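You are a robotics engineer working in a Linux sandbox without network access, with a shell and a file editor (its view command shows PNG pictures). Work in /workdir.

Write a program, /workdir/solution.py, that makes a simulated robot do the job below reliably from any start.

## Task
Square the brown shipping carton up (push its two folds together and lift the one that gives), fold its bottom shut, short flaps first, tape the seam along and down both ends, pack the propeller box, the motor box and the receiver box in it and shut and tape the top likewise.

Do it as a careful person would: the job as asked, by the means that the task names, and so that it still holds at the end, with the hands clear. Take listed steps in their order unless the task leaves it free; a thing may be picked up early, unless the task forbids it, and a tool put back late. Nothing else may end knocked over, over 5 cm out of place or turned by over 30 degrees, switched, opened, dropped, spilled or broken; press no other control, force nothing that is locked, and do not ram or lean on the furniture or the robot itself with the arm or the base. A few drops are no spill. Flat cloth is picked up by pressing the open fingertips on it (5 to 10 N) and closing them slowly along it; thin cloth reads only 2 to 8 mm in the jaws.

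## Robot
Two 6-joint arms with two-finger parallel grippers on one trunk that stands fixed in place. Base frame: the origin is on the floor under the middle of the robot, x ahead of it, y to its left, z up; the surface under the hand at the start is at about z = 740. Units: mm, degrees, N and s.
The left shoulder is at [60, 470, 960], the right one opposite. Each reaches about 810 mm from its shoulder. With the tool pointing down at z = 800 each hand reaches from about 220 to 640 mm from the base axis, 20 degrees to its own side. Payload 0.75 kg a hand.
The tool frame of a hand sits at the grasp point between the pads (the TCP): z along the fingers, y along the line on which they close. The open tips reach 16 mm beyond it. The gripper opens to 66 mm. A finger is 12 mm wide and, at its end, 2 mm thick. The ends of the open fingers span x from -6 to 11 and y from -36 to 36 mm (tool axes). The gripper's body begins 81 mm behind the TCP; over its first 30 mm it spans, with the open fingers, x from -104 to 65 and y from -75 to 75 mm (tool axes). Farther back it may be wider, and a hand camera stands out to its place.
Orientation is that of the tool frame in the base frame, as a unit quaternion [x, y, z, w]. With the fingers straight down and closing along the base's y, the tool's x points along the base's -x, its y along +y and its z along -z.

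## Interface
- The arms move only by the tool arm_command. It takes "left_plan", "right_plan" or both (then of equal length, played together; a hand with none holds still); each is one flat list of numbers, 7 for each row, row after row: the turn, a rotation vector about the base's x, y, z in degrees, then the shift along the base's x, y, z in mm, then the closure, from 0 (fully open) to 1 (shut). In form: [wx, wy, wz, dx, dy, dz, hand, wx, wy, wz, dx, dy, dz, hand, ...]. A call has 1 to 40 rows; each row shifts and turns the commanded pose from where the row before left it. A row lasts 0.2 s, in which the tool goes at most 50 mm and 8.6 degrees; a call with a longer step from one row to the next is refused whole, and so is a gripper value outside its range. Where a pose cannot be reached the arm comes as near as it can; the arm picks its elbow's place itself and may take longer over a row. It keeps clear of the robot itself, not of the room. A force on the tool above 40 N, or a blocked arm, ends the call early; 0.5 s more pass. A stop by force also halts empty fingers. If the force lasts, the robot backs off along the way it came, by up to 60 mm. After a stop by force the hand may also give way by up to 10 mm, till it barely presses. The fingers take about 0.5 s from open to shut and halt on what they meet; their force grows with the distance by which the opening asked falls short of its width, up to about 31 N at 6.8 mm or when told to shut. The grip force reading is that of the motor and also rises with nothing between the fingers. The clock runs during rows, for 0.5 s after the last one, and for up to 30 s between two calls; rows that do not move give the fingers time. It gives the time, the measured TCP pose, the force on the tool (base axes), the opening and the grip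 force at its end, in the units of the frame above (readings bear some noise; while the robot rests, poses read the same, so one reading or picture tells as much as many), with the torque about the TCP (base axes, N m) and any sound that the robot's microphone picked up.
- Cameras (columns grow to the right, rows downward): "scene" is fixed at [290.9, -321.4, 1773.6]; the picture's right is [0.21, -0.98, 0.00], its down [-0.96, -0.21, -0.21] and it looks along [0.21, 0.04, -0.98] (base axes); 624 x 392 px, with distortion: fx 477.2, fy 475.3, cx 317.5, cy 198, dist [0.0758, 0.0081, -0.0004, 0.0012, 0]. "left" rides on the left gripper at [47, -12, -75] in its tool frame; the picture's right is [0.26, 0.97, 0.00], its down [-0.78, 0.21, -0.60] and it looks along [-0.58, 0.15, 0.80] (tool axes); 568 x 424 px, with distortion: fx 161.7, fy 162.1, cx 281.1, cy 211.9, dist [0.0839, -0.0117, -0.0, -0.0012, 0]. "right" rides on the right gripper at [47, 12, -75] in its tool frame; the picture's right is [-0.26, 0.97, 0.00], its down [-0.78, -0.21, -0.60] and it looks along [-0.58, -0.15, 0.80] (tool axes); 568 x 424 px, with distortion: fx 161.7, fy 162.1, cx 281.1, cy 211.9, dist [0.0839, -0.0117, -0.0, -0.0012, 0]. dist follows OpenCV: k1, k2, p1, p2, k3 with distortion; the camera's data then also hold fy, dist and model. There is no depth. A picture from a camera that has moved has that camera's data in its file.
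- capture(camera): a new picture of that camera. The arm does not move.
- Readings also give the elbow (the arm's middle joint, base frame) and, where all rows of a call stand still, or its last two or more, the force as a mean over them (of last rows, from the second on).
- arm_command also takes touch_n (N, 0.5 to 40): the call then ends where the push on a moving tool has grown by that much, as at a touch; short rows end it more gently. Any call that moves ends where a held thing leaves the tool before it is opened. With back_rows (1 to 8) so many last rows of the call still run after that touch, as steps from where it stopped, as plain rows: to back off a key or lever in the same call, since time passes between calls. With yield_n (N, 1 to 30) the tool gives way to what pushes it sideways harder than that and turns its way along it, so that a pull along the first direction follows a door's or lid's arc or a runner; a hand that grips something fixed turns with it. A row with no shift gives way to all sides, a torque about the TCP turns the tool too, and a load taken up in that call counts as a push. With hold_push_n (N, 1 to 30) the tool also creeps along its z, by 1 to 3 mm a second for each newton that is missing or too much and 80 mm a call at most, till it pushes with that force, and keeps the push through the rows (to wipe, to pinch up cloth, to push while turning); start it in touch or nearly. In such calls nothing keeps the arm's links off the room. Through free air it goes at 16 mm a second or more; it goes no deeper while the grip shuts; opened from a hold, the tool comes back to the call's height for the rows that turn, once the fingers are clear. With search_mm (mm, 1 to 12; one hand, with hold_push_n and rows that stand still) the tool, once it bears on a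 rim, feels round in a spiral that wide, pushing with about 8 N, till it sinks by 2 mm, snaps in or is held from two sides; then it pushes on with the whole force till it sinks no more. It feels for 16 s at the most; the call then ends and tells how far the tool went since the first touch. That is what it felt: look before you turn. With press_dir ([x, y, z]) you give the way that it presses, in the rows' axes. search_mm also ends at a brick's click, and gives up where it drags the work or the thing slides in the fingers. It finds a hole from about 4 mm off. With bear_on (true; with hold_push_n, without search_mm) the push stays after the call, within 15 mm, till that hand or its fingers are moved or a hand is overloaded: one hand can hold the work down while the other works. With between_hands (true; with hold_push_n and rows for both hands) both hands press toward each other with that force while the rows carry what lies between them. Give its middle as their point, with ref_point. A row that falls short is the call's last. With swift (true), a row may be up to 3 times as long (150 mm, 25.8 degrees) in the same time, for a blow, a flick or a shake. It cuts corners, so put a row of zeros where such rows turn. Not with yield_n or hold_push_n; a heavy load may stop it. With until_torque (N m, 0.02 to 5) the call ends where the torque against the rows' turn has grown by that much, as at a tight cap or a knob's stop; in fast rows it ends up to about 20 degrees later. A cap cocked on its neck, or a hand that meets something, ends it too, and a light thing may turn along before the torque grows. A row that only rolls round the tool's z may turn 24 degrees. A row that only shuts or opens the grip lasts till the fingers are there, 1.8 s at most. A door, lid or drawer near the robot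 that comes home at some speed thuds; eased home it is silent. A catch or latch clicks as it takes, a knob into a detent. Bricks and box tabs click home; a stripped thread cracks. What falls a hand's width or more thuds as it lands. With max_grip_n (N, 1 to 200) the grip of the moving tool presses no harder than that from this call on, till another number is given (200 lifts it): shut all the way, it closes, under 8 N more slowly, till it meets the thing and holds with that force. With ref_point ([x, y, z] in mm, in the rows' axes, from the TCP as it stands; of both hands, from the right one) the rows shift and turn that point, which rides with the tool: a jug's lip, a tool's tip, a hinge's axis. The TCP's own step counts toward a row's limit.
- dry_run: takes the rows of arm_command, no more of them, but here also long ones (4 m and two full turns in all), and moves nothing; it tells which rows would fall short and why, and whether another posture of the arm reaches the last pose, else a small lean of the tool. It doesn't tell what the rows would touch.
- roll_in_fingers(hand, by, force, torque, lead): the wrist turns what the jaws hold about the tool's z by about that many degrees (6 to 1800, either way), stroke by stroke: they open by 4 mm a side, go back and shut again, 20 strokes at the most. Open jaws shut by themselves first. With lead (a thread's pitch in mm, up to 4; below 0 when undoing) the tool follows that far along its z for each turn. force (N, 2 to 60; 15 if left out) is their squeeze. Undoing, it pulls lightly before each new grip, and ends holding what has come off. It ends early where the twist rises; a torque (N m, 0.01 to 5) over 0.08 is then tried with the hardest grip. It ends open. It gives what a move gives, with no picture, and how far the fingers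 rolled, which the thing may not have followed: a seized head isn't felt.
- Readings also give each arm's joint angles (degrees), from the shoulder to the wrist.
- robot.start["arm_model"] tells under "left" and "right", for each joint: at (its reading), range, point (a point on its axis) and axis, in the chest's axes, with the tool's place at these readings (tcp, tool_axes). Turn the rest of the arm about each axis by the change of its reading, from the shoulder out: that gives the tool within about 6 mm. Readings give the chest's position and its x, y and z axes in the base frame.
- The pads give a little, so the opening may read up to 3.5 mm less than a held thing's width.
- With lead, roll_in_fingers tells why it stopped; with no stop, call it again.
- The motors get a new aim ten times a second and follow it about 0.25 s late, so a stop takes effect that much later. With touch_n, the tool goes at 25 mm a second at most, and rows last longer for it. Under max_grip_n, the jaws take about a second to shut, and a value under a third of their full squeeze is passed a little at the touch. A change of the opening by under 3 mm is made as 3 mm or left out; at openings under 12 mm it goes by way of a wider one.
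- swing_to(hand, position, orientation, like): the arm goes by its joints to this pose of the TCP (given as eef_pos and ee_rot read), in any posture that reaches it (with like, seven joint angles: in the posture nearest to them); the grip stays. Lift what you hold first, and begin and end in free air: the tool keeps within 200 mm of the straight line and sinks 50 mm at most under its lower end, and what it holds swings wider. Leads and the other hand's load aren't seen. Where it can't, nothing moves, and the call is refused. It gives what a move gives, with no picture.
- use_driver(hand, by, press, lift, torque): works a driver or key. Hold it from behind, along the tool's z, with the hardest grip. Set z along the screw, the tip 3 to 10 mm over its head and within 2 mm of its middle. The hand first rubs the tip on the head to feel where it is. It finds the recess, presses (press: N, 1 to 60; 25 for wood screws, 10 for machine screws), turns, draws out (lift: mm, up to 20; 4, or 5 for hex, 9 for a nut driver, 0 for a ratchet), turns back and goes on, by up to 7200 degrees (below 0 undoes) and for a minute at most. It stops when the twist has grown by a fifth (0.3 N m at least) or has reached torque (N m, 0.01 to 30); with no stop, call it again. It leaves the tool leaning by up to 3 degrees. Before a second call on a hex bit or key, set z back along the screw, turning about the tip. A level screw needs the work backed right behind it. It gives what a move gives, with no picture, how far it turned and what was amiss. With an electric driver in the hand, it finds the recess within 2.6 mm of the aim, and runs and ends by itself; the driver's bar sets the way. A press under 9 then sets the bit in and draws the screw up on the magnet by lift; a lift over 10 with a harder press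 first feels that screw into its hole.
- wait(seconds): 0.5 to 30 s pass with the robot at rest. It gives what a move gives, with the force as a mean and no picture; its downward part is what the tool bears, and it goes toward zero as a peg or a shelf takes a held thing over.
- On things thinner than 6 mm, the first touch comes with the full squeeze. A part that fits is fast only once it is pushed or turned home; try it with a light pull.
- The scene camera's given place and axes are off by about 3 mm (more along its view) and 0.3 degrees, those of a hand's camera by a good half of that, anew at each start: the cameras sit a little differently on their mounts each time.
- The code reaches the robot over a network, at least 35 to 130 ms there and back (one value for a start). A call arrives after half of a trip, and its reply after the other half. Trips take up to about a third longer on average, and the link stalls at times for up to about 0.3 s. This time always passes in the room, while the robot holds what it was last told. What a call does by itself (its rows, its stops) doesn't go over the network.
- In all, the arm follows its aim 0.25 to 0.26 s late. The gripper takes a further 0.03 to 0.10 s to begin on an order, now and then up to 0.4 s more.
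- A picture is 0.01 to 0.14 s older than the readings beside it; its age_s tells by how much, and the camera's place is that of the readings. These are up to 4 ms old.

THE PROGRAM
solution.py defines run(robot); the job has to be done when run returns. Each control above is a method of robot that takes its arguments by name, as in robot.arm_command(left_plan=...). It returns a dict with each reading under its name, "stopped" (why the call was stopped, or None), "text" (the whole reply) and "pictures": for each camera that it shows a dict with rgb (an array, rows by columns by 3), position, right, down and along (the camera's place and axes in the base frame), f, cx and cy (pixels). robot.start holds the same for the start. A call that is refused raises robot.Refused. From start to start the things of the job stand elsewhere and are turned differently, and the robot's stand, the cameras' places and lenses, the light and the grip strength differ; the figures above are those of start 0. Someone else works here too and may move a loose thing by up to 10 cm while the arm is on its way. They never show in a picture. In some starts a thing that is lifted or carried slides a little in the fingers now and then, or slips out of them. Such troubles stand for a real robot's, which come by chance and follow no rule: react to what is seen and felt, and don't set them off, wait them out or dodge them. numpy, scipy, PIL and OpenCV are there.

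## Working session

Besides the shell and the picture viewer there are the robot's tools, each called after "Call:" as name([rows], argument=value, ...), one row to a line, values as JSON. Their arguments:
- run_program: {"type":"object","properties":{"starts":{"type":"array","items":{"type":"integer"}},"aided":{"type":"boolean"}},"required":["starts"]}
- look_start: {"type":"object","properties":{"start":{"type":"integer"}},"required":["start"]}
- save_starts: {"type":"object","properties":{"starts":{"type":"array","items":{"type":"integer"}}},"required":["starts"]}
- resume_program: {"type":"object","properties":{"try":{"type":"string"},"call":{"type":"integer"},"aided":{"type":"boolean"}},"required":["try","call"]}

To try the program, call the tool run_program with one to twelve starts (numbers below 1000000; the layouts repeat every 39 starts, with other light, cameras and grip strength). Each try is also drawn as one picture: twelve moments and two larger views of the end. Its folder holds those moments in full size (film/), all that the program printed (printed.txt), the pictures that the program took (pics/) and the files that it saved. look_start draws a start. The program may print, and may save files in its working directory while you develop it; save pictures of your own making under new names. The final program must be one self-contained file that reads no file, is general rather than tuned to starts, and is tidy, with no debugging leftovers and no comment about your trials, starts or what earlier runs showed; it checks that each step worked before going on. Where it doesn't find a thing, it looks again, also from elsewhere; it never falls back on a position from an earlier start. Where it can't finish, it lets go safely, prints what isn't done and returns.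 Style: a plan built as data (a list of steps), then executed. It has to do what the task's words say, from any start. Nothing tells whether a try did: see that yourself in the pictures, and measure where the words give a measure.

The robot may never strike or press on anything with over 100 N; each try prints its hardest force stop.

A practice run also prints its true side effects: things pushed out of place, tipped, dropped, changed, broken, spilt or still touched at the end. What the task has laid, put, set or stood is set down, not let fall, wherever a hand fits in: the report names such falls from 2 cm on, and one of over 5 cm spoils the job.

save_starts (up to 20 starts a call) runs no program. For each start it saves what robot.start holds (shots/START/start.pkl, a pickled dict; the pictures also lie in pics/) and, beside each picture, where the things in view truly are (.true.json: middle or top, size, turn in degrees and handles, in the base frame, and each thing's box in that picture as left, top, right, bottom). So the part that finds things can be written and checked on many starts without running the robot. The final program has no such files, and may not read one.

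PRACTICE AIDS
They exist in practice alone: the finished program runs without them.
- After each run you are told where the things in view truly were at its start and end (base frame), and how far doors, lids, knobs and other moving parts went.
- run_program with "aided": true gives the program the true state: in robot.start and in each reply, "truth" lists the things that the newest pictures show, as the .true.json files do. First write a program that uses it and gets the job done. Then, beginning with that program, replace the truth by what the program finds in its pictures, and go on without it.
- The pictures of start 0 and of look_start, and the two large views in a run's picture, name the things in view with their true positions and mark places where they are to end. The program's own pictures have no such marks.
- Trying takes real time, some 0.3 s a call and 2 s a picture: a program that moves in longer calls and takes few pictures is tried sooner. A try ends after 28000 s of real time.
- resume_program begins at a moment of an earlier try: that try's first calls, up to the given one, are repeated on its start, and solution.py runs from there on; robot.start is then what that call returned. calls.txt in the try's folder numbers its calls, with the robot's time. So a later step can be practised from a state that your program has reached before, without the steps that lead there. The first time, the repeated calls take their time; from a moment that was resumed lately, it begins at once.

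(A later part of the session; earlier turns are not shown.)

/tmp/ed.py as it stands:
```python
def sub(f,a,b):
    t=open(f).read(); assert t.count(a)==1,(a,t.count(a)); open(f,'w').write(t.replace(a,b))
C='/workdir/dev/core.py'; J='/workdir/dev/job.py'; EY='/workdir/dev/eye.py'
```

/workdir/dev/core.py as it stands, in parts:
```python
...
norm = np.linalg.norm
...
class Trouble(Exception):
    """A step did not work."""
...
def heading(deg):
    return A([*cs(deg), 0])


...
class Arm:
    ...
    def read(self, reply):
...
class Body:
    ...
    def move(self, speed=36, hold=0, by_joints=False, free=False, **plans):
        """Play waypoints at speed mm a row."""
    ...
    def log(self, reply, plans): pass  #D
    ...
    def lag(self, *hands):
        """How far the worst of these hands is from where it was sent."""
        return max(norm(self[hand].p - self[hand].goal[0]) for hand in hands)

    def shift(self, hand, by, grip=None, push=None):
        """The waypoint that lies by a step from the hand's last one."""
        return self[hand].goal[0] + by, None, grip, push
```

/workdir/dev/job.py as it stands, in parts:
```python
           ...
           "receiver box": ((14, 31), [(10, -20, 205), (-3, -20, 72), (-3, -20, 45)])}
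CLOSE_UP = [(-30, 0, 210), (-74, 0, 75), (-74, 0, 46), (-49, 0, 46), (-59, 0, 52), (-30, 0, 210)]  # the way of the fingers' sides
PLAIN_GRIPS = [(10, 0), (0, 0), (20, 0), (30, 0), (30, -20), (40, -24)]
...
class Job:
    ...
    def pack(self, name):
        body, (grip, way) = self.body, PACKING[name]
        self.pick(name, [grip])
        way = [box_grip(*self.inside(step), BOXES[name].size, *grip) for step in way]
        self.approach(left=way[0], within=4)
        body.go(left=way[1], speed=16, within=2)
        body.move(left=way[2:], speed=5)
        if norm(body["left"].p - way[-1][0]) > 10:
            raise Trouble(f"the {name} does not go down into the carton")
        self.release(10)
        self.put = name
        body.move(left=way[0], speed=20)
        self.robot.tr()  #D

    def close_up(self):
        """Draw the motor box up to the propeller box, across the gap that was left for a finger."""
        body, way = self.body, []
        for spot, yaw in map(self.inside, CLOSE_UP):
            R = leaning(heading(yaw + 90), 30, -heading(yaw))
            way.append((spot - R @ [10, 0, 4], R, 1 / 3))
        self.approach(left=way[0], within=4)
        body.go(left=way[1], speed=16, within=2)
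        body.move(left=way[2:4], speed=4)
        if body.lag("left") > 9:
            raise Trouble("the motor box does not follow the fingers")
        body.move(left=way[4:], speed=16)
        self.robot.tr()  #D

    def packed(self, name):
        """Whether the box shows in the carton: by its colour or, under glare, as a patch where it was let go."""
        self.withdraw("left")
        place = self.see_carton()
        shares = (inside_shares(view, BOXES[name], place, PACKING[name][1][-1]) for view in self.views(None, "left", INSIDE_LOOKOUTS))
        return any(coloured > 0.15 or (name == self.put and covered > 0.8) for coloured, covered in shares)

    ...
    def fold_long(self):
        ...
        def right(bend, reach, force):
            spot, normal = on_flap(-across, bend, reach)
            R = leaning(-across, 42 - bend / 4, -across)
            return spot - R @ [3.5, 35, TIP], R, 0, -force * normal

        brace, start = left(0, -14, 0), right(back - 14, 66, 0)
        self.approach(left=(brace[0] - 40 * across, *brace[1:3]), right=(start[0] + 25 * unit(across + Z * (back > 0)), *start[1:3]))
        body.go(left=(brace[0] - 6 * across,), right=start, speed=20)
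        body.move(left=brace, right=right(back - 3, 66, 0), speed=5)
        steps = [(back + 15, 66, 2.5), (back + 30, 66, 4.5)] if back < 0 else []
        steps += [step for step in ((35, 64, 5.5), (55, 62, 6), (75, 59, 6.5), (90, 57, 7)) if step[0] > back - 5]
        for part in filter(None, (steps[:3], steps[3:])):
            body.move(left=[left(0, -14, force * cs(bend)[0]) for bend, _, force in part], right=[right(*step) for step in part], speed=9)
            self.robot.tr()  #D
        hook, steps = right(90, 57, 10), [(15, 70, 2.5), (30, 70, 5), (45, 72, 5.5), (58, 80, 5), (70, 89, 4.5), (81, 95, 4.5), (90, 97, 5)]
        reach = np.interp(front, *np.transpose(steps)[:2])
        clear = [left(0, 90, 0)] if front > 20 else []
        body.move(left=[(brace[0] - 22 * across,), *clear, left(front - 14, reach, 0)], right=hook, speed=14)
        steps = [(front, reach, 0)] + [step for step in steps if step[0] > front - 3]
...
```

```bash
cd /workdir && sed -n 95,291p dev/core.py
```

```text
def inverse(hand, p, R, near=None):
    """Joint angles for a pose (wrist bent down, or nearest to near); None if out of reach."""
    w = p - HAND * R[:, 2] - SHOULDER[hand]
    d, up = norm(w), norm(UPPER_ARM)
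    if not 100 < d < up + FOREARM - 1:
        return None
    crank = math.atan2(UPPER_ARM[0], UPPER_ARM[2])
    pitch = math.atan2(norm(w[:2]), w[2]) - math.acos((up ** 2 + d * d - FOREARM ** 2) / (2 * up * d))
    elbow = math.pi - math.acos((up ** 2 + FOREARM ** 2 - d * d) / (2 * up * FOREARM))
    arm = np.degrees([math.atan2(w[1], w[0]), pitch - crank, elbow + crank])
    M = (turn(Z * arm[0]) @ turn(Y * (arm[1] + arm[2]))).T @ R
    wrist = np.degrees([math.atan2(M[1, 2], M[0, 2]), math.acos(np.clip(M[2, 2], -1, 1)),
                        math.atan2(M[2, 1], -M[2, 0])])
    flipped = wrap(wrist * [1, -1, 1] + [180, 0, 180])
    if near is not None and abs(wrap(flipped - near[3:])).sum() < abs(wrap(wrist - near[3:])).sum():
        wrist = flipped
    return np.r_[arm, wrist]


def give(hand, q, forces):
    """By how many degrees the joints give when the hand exerts forces, each at a point in tool axes."""
    forces = [(point, force) for point, force in forces if force.any()]
    if not forces:
        return np.zeros(6)
    poses = [forward(hand, q + step) for step in np.eye(7, 6)]
    work = A([sum((p + R @ point) @ force for point, force in forces) for p, R in poses])
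    return COMPLIANCE * (work[:6] - work[6]) / math.radians(1000)


def ease(hand, p, R):
    """Degrees by which a pose keeps clear of the joint limits and of a straight wrist."""
    q = inverse(hand, p, R)
    if q is None:
        return -99
    return min(*(q - LIMITS[0]), *(LIMITS[1] - q), q[2] - 40, 168 - q[2], q[4] - 8, 160 - abs(q[3]))


class Arm:
    """One arm: its readings, and the rows that lead it to a pose despite sag and joint friction."""
    astray, point, weight, bent = False, NO_PUSH, (NO_PUSH, NO_PUSH), np.zeros(6)  #D

    def __init__(self, hand, reply):
        self.hand, self.offset = hand, np.zeros(6)
        self.read(reply)
        self.sag, self.side, self.bent = SAG.copy(), np.zeros(6), np.zeros(6)
        self.grip, self.push, self.point, self.weight = 0.0, NO_PUSH, NO_PUSH, (NO_PUSH, NO_PUSH)
        self.astray = False  # whether a row has fallen short, so that the commanded pose is in doubt
        self.command = forward(hand, self.q - SAG)
        self.aim, self.goal = self.q, (self.p, self.R)

    def read(self, reply):
        hand = self.hand
        self.width = reply[hand + "_width"]
        self.force = A(reply[hand + "_wrist_force"])  #D
        joints = A(reply[hand + "_joint angles"])[[0, 1, 3, 4, 5, 6]]
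        if hand == "left":
            joints = joints * [-1, 1, 1, -1, 1, -1]
        q = inverse(hand, A(reply[hand + "_eef_pos"]), Rotation.from_quat(reply[hand + "_ee_rot"]).as_matrix(), joints)
        self.q = (joints if q is None else q) + self.offset
        self.p, self.R = forward(hand, self.q)

    def correct(self, by):
        """Take into account that the joints truly stand by this much beyond their readings."""
        self.offset, self.q, self.aim = self.offset + by, self.q + by, self.aim + by
        self.goal = self.p, self.R = forward(self.hand, self.q)

    def solve(self, p, R, near):
        q = inverse(self.hand, p, R, near)
        if q is None or (q < LIMITS[0]).any() or (q > LIMITS[1]).any():
            raise Trouble(f"the {self.hand} hand cannot reach {p.round()}")
        return q

    def line(self, q0, p, R, steps):
        """Joint angles along the straight way from q0 to a pose."""
        p0, R0 = forward(self.hand, q0)
        way = [q0]
        for t in np.arange(1, steps + 1) / steps:
            way.append(self.solve(p0 + t * (p - p0), turn(t * rotvec(R @ R0.T)) @ R0, way[-1]))
            if abs(way[-1] - way[-2]).max() > 60:
                raise Trouble(f"the {self.hand} wrist would whip round near {p.round()}")
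        return way[1:]

    def row(self, q, grip, push):
        bent = give(self.hand, q, [(self.point, push), self.weight])
        loaded = q + bent
        self.side = np.clip(self.side + (loaded - self.aim - self.bent) / 0.08, -1, 1)
        self.aim, self.bent, self.grip, self.push = q, bent, grip, push
        (p0, R0), (p, R) = self.command, forward(self.hand, loaded - self.offset - self.sag + FRICTION * self.side)
        step = np.r_[rotvec(R @ R0.T), p - p0]
        step /= max(1, norm(step[:3]) / 8.5, norm(step[3:]) / 49)
        self.command = p0 + step[3:], turn(step[:3]) @ R0
        return [*step, grip]

    def learn(self):
        """After a move through free air: take what is left of the error for sag."""
        if self.astray:
            self.command = forward(self.hand, self.q + self.bent - self.offset - self.sag + FRICTION * self.side)
            self.aim, self.astray = self.q, False
        gain = 0.5 if norm(self.p - self.goal[0]) < 6 else 0.85
        self.sag = np.clip(self.sag + gain * wrap(self.q - self.aim) * (abs(self.side) > 0.9), SAG - 1.5, SAG + 1.5)
        if abs(self.q[4]) < 15:
            self.sag[[3, 5]] = 0
        self.aim = self.q

    def halt(self):
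        self.command, self.goal = forward(self.hand, self.q - self.offset), (self.p, self.R)
        self.aim, self.side, self.bent, self.push = self.q, np.zeros(6), np.zeros(6), NO_PUSH


class Body:
    """Both arms. A waypoint is (position, axes, closure, force to exert); None keeps what the one before had."""

    def __init__(self, robot):
        self.robot = robot
        self.arms = {hand: Arm(hand, robot.start) for hand in HANDS}
        self.heard = []

    def __getitem__(self, hand):
        return self.arms[hand]

    def rows(self, plans, speed, by_joints):
        count = max(map(len, plans.values()))
        state = {hand: (self[hand].aim, *self[hand].goal, self[hand].grip, self[hand].push) for hand in plans}
        ways = {hand: [] for hand in plans}
        for i in range(count):
            targets, steps = {}, 1
            for hand, plan in plans.items():
                q0, *old = state[hand]
                new = (*plan[min(i, len(plan) - 1)], None, None, None)
                p, R, grip, push = targets[hand] = [o if n is None else n for o, n in zip(old, new)]
                poses = [forward(hand, q0), (p, R)]
                steps = max(steps, math.ceil(norm(push - old[3]) / 5))
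                if by_joints:
                    poses = [forward(hand, q) for q in np.linspace(q0, self[hand].solve(p, R, None), 9)]
                for (p0, R0), (p1, R1) in zip(poses, poses[1:]):
                    need = max(norm(p1 - p0) / speed, norm(rotvec(R1 @ R0.T)) / min(6.5, 1.5 + speed / 4))
                    steps = max(steps, math.ceil(need * (len(poses) - 1) - 1e-3))
            for hand, (p, R, grip, push) in targets.items():
                arm, (q0, *_, push0) = self[hand], state[hand]
                way = np.linspace(q0, arm.solve(p, R, None), steps + 1)[1:] if by_joints else arm.line(q0, p, R, steps)
                ways[hand] += [(q, grip, f) for q, f in zip(way, np.linspace(push0, push, steps + 1)[1:])]
                state[hand] = way[-1], p, R, grip, push
        for hand in plans:
            self[hand].goal = state[hand][1:3]
        return {hand: [self[hand].row(*step) for step in way] for hand, way in ways.items()}

    def move(self, speed=36, hold=0, by_joints=False, free=False, **plans):
        """Play waypoints at speed mm a row."""
        rows = self.rows({h: p if isinstance(p, list) else [p] for h, p in plans.items()}, speed, by_joints)
        for hand in rows:
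            rows[hand] += [[0] * 6 + [self[hand].grip]] * hold
        reply, lost = self.play(rows)
        for hand, arm in self.arms.items():
            arm.read(reply)
            if reply["stopped"] or (lost and hand in rows):
                arm.halt()
                arm.astray = not reply["stopped"]
            elif free and hand in rows:
                arm.learn()
        self.log(reply, plans)  #D
        if reply["stopped"] or lost:
            raise Trouble(reply["stopped"] or "the way is out of reach")

    def play(self, rows):
        """Send rows, going on after one that falls a little short. Returns the last reply and whether the way is lost."""
        done, missed, self.heard = 0, 0, []
        while True:
            reply = self.robot.arm_command(
                **{hand + "_plan": [float(v) for row in part[done:done + 40] for v in row] for hand, part in rows.items()})
            self.heard += str(reply.get("heard") or "").replace(",", " ").split()
            short = re.findall(r"(left|right) hand out of reach\D*(\d+).*?short by ([\d.]+) mm and ([\d.]+)", reply["text"])
            for hand, _, mm, degrees in short:
                print('    SHORT', hand, _, mm, degrees, [v for k, v in reply.items() if 'reach' in k])  #D
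                self[hand].astray, missed = True, missed + float(mm) + 3 * float(degrees) + 1
            done += int(short[0][1]) if short else 40
            if reply["stopped"] or missed > 45 or done >= max(map(len, rows.values())):
                return reply, missed > 45

    def log(self, reply, plans): pass  #D
#D
    def go(self, within=2.5, **how):
        """Move through free air and make up for what is left of the error."""
        self.move(free=True, **how)
        for _ in range(2):
            off = {h: (None,) for h in HANDS if h in how and self.lag(h) > within}
            if off:
                self.move(speed=3, free=True, **off)

    def lag(self, *hands):
        """How far the worst of these hands is from where it was sent."""
        return max(norm(self[hand].p - self[hand].goal[0]) for hand in hands)

    def shift(self, hand, by, grip=None, push=None):
        """The waypoint that lies by a step from the hand's last one."""
        return self[hand].goal[0] + by, None, grip, push
```

```bash
cd /workdir && awk '/#### 14/{f=1} f{print} /== take_gun/&&f{exit}' runs/119_start217/log.txt | grep -v "glimpse" | sed 's/BBF=90 fBF=90 LBF=90 RBF=90//' | cut -c1-200 | sed -n 8,120p; cat dev/pk_stub.py; grep -n "def match_carton" -A48 dev/eye.py
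```

```text
[359 643s]  R p[447 -47 901] e[0 1 -3] r[-1 0 0] F[0 -1 1] w46
[360 644s]  R p[461 -64 929] e[0 -3 -9] r[-2 0 -1] F[0 0 -5] w46
[361 648s]  R p[241 -442 1050] e[1 -2 0] r[0 -1 -1] F[3 0 3] w46
   carton [ 360.1   26.2 -132.8   91.8  -29.4   -1.4  -30.5    0.7] 0.94
== fold_short
[363 651s]  L p[464 138 945] e[-3 1 -8] r[0 1 0] F[-14 8 -2] w65
[364 655s]  R p[261 -88 955] e[-1 -4 -1] r[0 0 0] F[-3 -8 0] w66
[366 656s]  L p[469 136 916] e[2 -1 0] r[0 0 0] F[2 -2 4] w65 R p[262 -83 917] e[0 1 -2] r[0 0 0] F[2 1 4] w66
[367 658s]  L p[460 127 916] e[3 1 -4] r[0 0 1] F[17 -9 0] w65 R p[270 -73 921] e[-2 0 -2] r[0 0 0] F[-4 -10 -2] w66
[368 659s]  L p[452 117 916] e[8 4 -4] r[0 0 1] F[13 -5 -1] w65 R p[280 -59 918] e[-4 0 -4] r[-1 0 1] F[-7 -11 -1] w66
[369 660s]  L p[441 107 909] e[9 8 -5] r[1 0 1] F[18 -6 1] w65 R p[292 -47 912] e[-5 -1 -5] r[-1 0 1] F[-6 -10 0] w66
[370 661s]  L p[426 93 895] e[5 5 -8] r[0 1 1] F[15 -6 3] w66 R p[303 -35 900] e[-5 0 -6] r[-1 0 0] F[-6 -10 2] w66
[371 663s]  L p[418 83 879] e[6 6 -3] r[1 0 1] F[7 -2 5] w65 R p[313 -25 881] e[-4 0 -4] r[-1 0 0] F[-6 -8 4] w66
[372 670s]  L p[431 95 806] e[3 0 1] r[0 0 1] F[-3 -2 4] w65 R p[297 -40 801] e[-5 1 -5] r[-1 0 1] F[-3 -5 3] w66
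    truth [301.0, 79.0, 792.0] 46.0 90  BTF=-29 fTF=-29 LTF=161 RTF=159 BW=92 LW=88 RW=88
    BOX prop 21.8 -2 -1 6
    BOX moto -28.2 -10 0 7
    BOX rece -3.2 -19 0 7
[374 673s]  L p[414 77 935] e[4 2 -3] r[0 0 1] F[0 0 -6] w65 R p[315 -22 935] e[-4 1 -6] r[0 0 0] F[0 -1 -6] w66
== short_flaps_down
[375 677s]  L p[240 442 1058] e[0 2 8] r[0 -1 0] F[4 0 4] w65
[376 681s]  R p[239 -441 1053] e[-1 -1 3] r[0 -1 0] F[4 1 3] w66
   carton [ 359.7   29.2 -134.3   91.6  -28.9   90.   -30.9   90. ] 0.94
#### 15 shut and tape the top
== slide seam
    slide ('right', 1, 0, 10, 0) 10.685099352971918
[378 685s]  R p[460 -70 927] e[-5 0 -10] r[-2 1 0] F[-12 -8 -2] w66
[379 686s]  R p[467 -67 937] e[2 3 0] r[0 0 0] F[10 8 0] w66
[381 688s]  R p[448 -54 900] e[-2 1 -2] r[0 0 0] F[6 5 1] w66
[382 689s]  R p[450 -56 905] e[0 0 2] r[0 0 0] F[-8 -6 -2] w66
[383 690s]  R p[450 -56 905] e[0 0 2] r[0 0 0] F[6 4 2] w2
[384 694s]  R p[331 -216 904] e[1 1 1] r[1 -1 1] F[7 6 -2] w3
[385 695s]  R p[332 -216 905] e[2 1 3] r[1 -1 0] F[6 6 -1] w47
[386 696s]  R p[324 -238 940] e[1 -1 3] r[1 0 0] F[1 1 -6] w47
[387 699s]  R p[242 -438 1053] e[2 2 3] r[1 -1 0] F[0 1 -5] w47
   carton [ 368.4  -94.4 -198.5   92.3  -27.1   90.   -30.2   90. ] 0.94
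== fold_long
[389 704s]  L p[355 57 835] e[-3 -1 -6] r[1 1 0] F[-7 6 2] w65
[390 708s]  R p[275 -266 866] e[4 -1 -2] r[0 0 0] F[-6 -2 3] w66
[392 710s]  L p[345 25 839] e[-3 -1 -3] r[0 0 0] F[-7 6 3] w65 R p[280 -242 867] e[1 -1 -1] r[0 0 0] F[-4 -4 3] w66
[393 711s]  L p[345 24 840] e[-2 -2 -1] r[0 0 -1] F[1 -1 -4] w65
[394 712s]  L p[347 27 841] e[0 1 -1] r[0 0 0] F[0 -1 -4] w65
[395 713s]  L p[347 21 842] e[2 1 1] r[0 0 0] F[-7 7 3] w65 R p[283 -233 881] e[1 -1 3] r[0 -1 0] F[0 -2 -6] w66
[396 716s]  L p[344 15 844] e[-2 -5 3] r[-1 0 0] F[0 5 0] w65 R p[303 -168 892] e[0 -1 2] r[1 0 -1] F[-6 -10 2] w65
    truth [395.0, -22.0, 792.0] -18.0 90  BTF=36 fTF=-25 LTF=94 RTF=93 BW=92 LW=88
    BOX prop 21.7 -2 -1 6
    BOX moto -28.7 -11 0 7
    BOX rece -3.8 -18 0 7
[398 718s] stopped in row 7 (right hand): the force on the tool passed  L p[346 21 841] e[0 0 0] r[0 0 0] F[-3 3 0] w65 R p[314 -141 871] e[0 0 0] r[0 0 0] F[2 2 3] w66
shut and tape the top: stopped in row 7 (right hand): the force on the tool passed its limit at 40 N (the readings are from after the stop); the commanded pose is now the measured one
[399 719s]  L p[347 20 842] e[1 0 1] r[0 0 0] F[4 -3 -4] w65
[400 721s]  L p[356 36 914] e[5 -1 5] r[0 -1 0] F[1 1 -7] w65
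[401 722s]  R p[314 -138 881] e[0 3 10] r[1 -1 -1] F[5 1 -1] w65
[402 725s]  R p[310 -145 958] e[-1 5 14] r[2 -1 0] F[1 3 -3] w66
[403 731s]  L p[240 437 1063] e[0 -3 13] r[0 -2 0] F[5 -1 3] w65
[404 734s]  R p[236 -432 1058] e[-4 8 8] r[2 -2 1] F[4 1 3] w66
== sealed
   carton [ 371.5  -90.1 -197.6   92.2  -22.1   63.3   35.7   87.1] 0.93
== slide seam
== fold_long
[406 741s]  L p[369 72 842] e[10 9 0] r[-1 0 2] F[-7 6 3] w65
[407 742s]  L p[360 64 841] e[1 2 0] r[0 0 0] F[-7 6 2] w65
[408 745s]  R p[302 -196 912] e[4 -4 -1] r[0 0 0] F[1 0 4] w66
[410 746s]  L p[347 32 841] e[-2 2 0] r[0 0 0] F[-7 7 2] w65 R p[307 -178 894] e[2 -2 -1] r[0 0 0] F[-5 -5 2] w66
[411 747s]  R p[306 -175 896] e[1 0 0] r[0 0 0] F[1 1 -4] w66
[412 748s]  L p[347 24 840] e[1 0 -1] r[0 0 0] F[-7 6 2] w65 R p[308 -165 891] e[0 -1 -1] r[0 0 0] F[-5 -4 1] w66
[413 750s]  L p[345 21 841] e[-2 -3 0] r[0 0 0] F[-1 0 3] w65 R p[313 -144 862] e[-1 -1 1] r[0 -1 1] F[-6 -7 8] w66
    truth [397.0, -16.0, 792.0] -17.0 90  BTF=75 fTF=-22 LTF=94 RTF=93 BW=92 LW=88
    BOX prop 20.7 -1 -1 5
    BOX moto -29.6 -10 0 7
    BOX rece -3.5 -18 0 6
[415 752s]  L p[347 24 838] e[1 0 -3] r[0 0 0] F[0 -1 3] w65 R p[314 -142 848] e[-1 0 0] r[0 0 1] F[-3 -5 7] w66
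    truth [397.0, -16.0, 792.0] -17.0 90  BTF=90 fTF=-22 LTF=94 RTF=93 BW=92 LW=88 RW=88
    BOX prop 21.0 -2 -1 5
    BOX moto -29.3 -11 0 7
    BOX rece -3.5 -18 0 6
[417 754s]  L p[361 62 902] e[2 -2 -4] r[0 0 0] F[0 -1 -6] w65 R p[314 -142 848] e[-1 0 0] r[0 -1 1] F[3 2 12] w66
[418 756s]  L p[340 -13 914] e[5 0 -4] r[1 0 1] F[-3 7 3] w65 R p[314 -142 848] e[-1 0 0] r[0 0 1] F[-3 -7 4] w66
    truth [397.0, -16.0, 792.0] -17.0 90  BTF=90 fTF=30 LTF=94 RTF=93 BW=92 LW=88 RW=88
    BOX prop 21.0 -2 -1 5
    BOX moto -29.3 -11 0 7
    BOX rece -3.5 -18 0 6
[420 758s]  L p[335 -39 893] e[10 5 -8] r[1 0 1] F[-6 15 5] w65 R p[314 -142 847] e[0 -1 0] r[0 0 0] F[2 2 11] w66
    truth [398.0, -17.0, 792.0] -17.0 90 BBF=90 fBF=90 LBF=90 BTF=90 fTF=60 LTF=94 RTF=93 BW=92 LW=88
    BOX prop 22.0 -1 -1 5
    BOX moto -28.4 -10 0 7
    BOX rece -3.5 -18 0 6
[422 760s]  L p[319 -73 862] e[3 1 -1] r[0 0 0] F[-6 13 14] w64 R p[315 -143 848] e[0 -2 0] r[0 0 0] F[2 1 14] w66
    truth BBF=90 fBF=90 LBF=90 BTF=90 fTF=90 LTF=94 RTF=94 BW=92 LW=88 RW=88
[424 762s]  L p[319 -73 861] e[3 1 -1] r[0 0 0] F[-3 6 22] w64 R p[315 -143 848] e[0 -2 0] r[0 -1 0] F[0 0 -5] w66
[425 763s]  R p[303 -181 929] e[0 -1 1] r[0 -1 1] F[2 4 -4] w66
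[426 766s]  R p[243 -440 1053] e[3 0 3] r[0 -1 1] F[4 1 4] w66
   carton [ 372.7  -93.  -197.6   92.3   90.    90.    90.    90. ] 0.97
== take_gun
import sys; sys.path.insert(0,'/workdir/dev')
from rig import *
ST={100:'9_281', 110:'9_292', 114:'9_304', 115:'9_282', 29:'9_271', 32:'9_279', 34:'9_275', 36:'9_299', 55:'9_323', 75:'9_307'}
def which(robot):
    p=A(robot.start['left_eef_pos']); best=[]
    for s,k in ST.items():
        j=pickle.load(open(f'/workdir/runs/100_start{s}/{k}.pkl','rb')); a=j.body['left']
        best.append((norm(forward('left',a.q-a.offset)[0]-p),s))
    return min(best)[1]
def run(robot):
    import job as J
    s=which(robot)
    J.PACKING['propeller box'][1][1:]=[(40,3,60),(40,3,7)]
    J.CLOSE_UP[3]=(-62,0,46)
    play(robot,10,99,state=f'100_start{s}/{ST[s]}.pkl',before=[lambda j:vars(j).update(tilt=0,handled=False,way_back=None)])
294:def match_carton(view, guess, spread, shut_below, hiding):
295-    return match(lambda values: standing(values, shut_below), guess, spread, [(view, 0, 0)],
296-                 windows=(20, 14, 10, 6, 4, 3, 2), hiding=hiding)
297-
298-
299-def find_carton(view, guess, spread, shut_below, hiding):
300-    """Fit the standing carton to a picture; if it is not where it was guessed, breed better guesses by its silhouette."""
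301-    first = match_carton(view, guess, spread, shut_below, hiding)
302-    if first.share > 0.62:
303-        return first
304-    card, rng, brood = card_map(view), np.random.default_rng(0), guess[None]
305-    for scale in np.geomspace(1, 0.06, 18):
306-        steps = scale * rng.normal(size=(100, 8)) * [60, 60, 25, 0 if shut_below else 20, 35, 35, 35, 35]
307-        brood = np.vstack([brood, brood[rng.integers(len(brood), size=100)] + steps * (rng.random((100, 8)) < 0.6)])
308-        brood[:, 3:] = brood[:, 3:].clip([25, -45, -10, -45, -10], [120, 90, 95, 90, 95])
309-        brood = A(sorted(brood, key=lambda v: abs(v - guess)[2:].sum() - card[silhouette(view, standing(v, shut_below))].sum())[:8])
310-    return max(first, match_carton(view, brood[0], spread, shut_below, hiding), key=lambda fit: fit.share)
311-
312-
313-def taped(view, start, along, across, length):
314-    """The share of a line on the carton that has the two edges of a tape on either side of it."""
315-    s, t = np.mgrid[0:length:2, -46:47][..., None]
316-    rgb = np.log(cv2.blur(view.colours(start + s * along + t * across), (3, 3)) + 10)
317-    step = rgb[:, 9:] - rgb[:, :-9]
318-    return ((step[:, :-TAPE] * step[:, TAPE:]).sum(2) < -0.005).mean(0).max()
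319-
320-
321-# ---------------------------------------------------------------- the cameras
322-
323-# Edges of the open fingers as the right hand's camera sees them (tool axes): from, to, outward.
324-FINGER_EDGES = A([
325-    [[9.1, -36.8, 12.7], [13.8, -47.2, -10.7], X], [[-2.8, -33.4, 8.8], [-7.8, -33.3, -14.8], -X],
326-    [[9.9, 37.1, 9.9], [14.0, 46.8, -11.4], X], [[-2.0, 32.5, 5.2], [-4.6, 32.5, -23.1], -X],
327-    [[5.1, -33.2, 15.7], [2.2, -33.2, 15.7], Z], [[6.4, 32.5, 15.7], [2.8, 32.5, 15.7], Z]])
328-
329-
330-def gaps(view, error, points, seen, normal):
331-    return ((view.pixels(points, error) - seen) * normal).sum(1)
332-
333-
334-def mount_error(hand, shots):
335-    """How far a hand's camera sits from its given place (tool axes), by where the fingers show."""
336-    start, end, outward = np.tile(FINGER_EDGES * [1, -1 if hand == "left" else 1, 1], (7, 1, 1)).swapaxes(0, 1)
337-    points = start + np.repeat(np.linspace(0, 1, 7), len(FINGER_EDGES))[:, None] * (end - start)
338-    shift = np.zeros(3)
339-    for window in (10, 5, 3):
340-        found = []
341-        for view, q in shots:
342-            p, R = forward(hand, q)
```

```bash
cd /workdir && cp dev/job.py dev/job_119.py && cat > /tmp/e1.py <<'EOF'
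exec(open('/tmp/ed.py').read())
sub(J, '''        body.move(left=way[2:4], speed=4)
        if body.lag("left") > 9:
            raise Trouble("the motor box does not follow the fingers")
        body.move(left=way[4:], speed=16)
''', '''        body.move(left=way[2:4], speed=4)
        along = heading(yaw - 90)
        for _ in range(6):
            short = (way[3][0] - body["left"].p) @ R[:, 0] / (along @ R[:, 0])
            print('    short', round(short, 1))  #D
            if short < 1.5:
                break
            body.move(left=body.shift("left", min(short, 3) * along), speed=2)
        else:
            raise Trouble("the motor box does not follow the fingers")
        body.move(left=way[4:], speed=16)
''')
sub(J, '(-74, 0, 46), (-49, 0, 46), (-59, 0, 52)', '(-74, 0, 46), (-50, 0, 46), (-60, 0, 52)')
sub(J, '((35, 64, 5.5), (55, 62, 6), (75, 59, 6.5), (90, 57, 7))', '((35, 63, 5.5), (55, 57, 6.5), (75, 53, 7.2), (90, 53, 7.5))')
sub(J, '''            self.robot.tr()  #D
        hook, steps = right(90, 57, 10), ''', '''            self.robot.tr()  #D
            if body.lag("right") > 16 + 99 * self.robot.fake:
                raise Trouble("the back flap jams")
        hook, steps = right(90, 53, 10.5), ''')
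EOF
python3 /tmp/e1.py && grep -n "hook, steps" dev/job.py | awk '{print length($0)}'
# right-hand lag in the back-flap fold over earlier logs
python3 - <<'EOF'
import re,glob,numpy as np
out=[]
for f in sorted(glob.glob('/workdir/runs/11[0-9]_start*/log.txt')+glob.glob('/workdir/runs/10[0-9]_start*/log.txt')):
    L=open(f).read().split('\n'); inside=False;k=0
    for i,l in enumerate(L):
        if l.startswith('== '): inside=l.startswith('== fold_long');k=0
        if inside and l.strip().startswith('truth') and k<2:
            k+=1
            m=re.search(r'R p\[[^\]]*\] e\[([^\]]*)\]',L[i-1])
            if m: out.append((np.linalg.norm([float(x) for x in m.group(1).split()]),k,f.split('/')[3],L[i-1][:20]))
out.sort(reverse=True); print(len(out)); [print(o) for o in out[:14]]
EOF
```

```text
146
87
(np.float64(10.44030650891055), 1, '119_start225', '[455 837s]  L p[346 ')
(np.float64(8.602325267042627), 1, '119_start229', '[402 707s]  L p[350 ')
(np.float64(8.06225774829855), 1, '119_start226', '[369 659s]  L p[363 ')
(np.float64(7.280109889280518), 1, '119_start233', '[429 779s]  L p[365 ')
(np.float64(6.324555320336759), 2, '119_start225', '[457 839s]  L p[347 ')
(np.float64(5.916079783099616), 1, '119_start227', '[396 697s]  L p[354 ')
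(np.float64(5.744562646538029), 1, '119_start230', '[392 693s]  L p[347 ')
(np.float64(5.196152422706632), 1, '119_start232', '[168 293s]  L p[350 ')
(np.float64(5.0990195135927845), 1, '100_start110', '[395 756s]  L p[336 ')
(np.float64(4.898979485566356), 1, '119_start232', '[403 732s]  L p[349 ')
(np.float64(4.69041575982343), 1, '119_start214', '[172 311s]  L p[348 ')
(np.float64(4.69041575982343), 1, '100_start110', '[175 317s]  L p[341 ')
(np.float64(4.58257569495584), 2, '100_start110', '[397 758s]  L p[329 ')
(np.float64(4.47213595499958), 1, '119_start230', '[158 272s]  L p[351 ')
```

```bash
cd /workdir && cat /tmp/all.sh; S="22 5" NOISE=1 NEAR=12 sh /tmp/all.sh 2>&1 | tail -8; cat solution.py
```

```text
echo ${S:-$(seq 0 38)} | tr " " "\n" | xargs -P2 -I{} sh -c "python3 /tmp/f.py {} $1 > /tmp/f{}.txt 2>&1"
for s in ${S:-$(seq 0 38)}; do awk -v s=$s '/^==/{st=$2} / hh /{ if($2<hh||!n){hh=$2;hs=st}; if($4<pl||!n){pl=$4;ps=st}; if($8<th||!n){th=$8;ts=st}; n++} /^[a-z].*: |Error/{e=$0; es=st} /^\[/{t=$2} END{print s, "hh",hh,hs,"plat",pl,ps,"leaf",th,ts,t,es,e}' /tmp/f$s.txt; done | cut -c1-170
22 hh 11 catch_flap plat 10 catch_flap leaf -32 make_room 783s]  
5 hh 12 catch_flap plat 14 tape leaf -18 make_room 777s]  
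import sys; sys.path.insert(0,'/workdir/dev')
from rig import *
def run(robot): play(robot)
```

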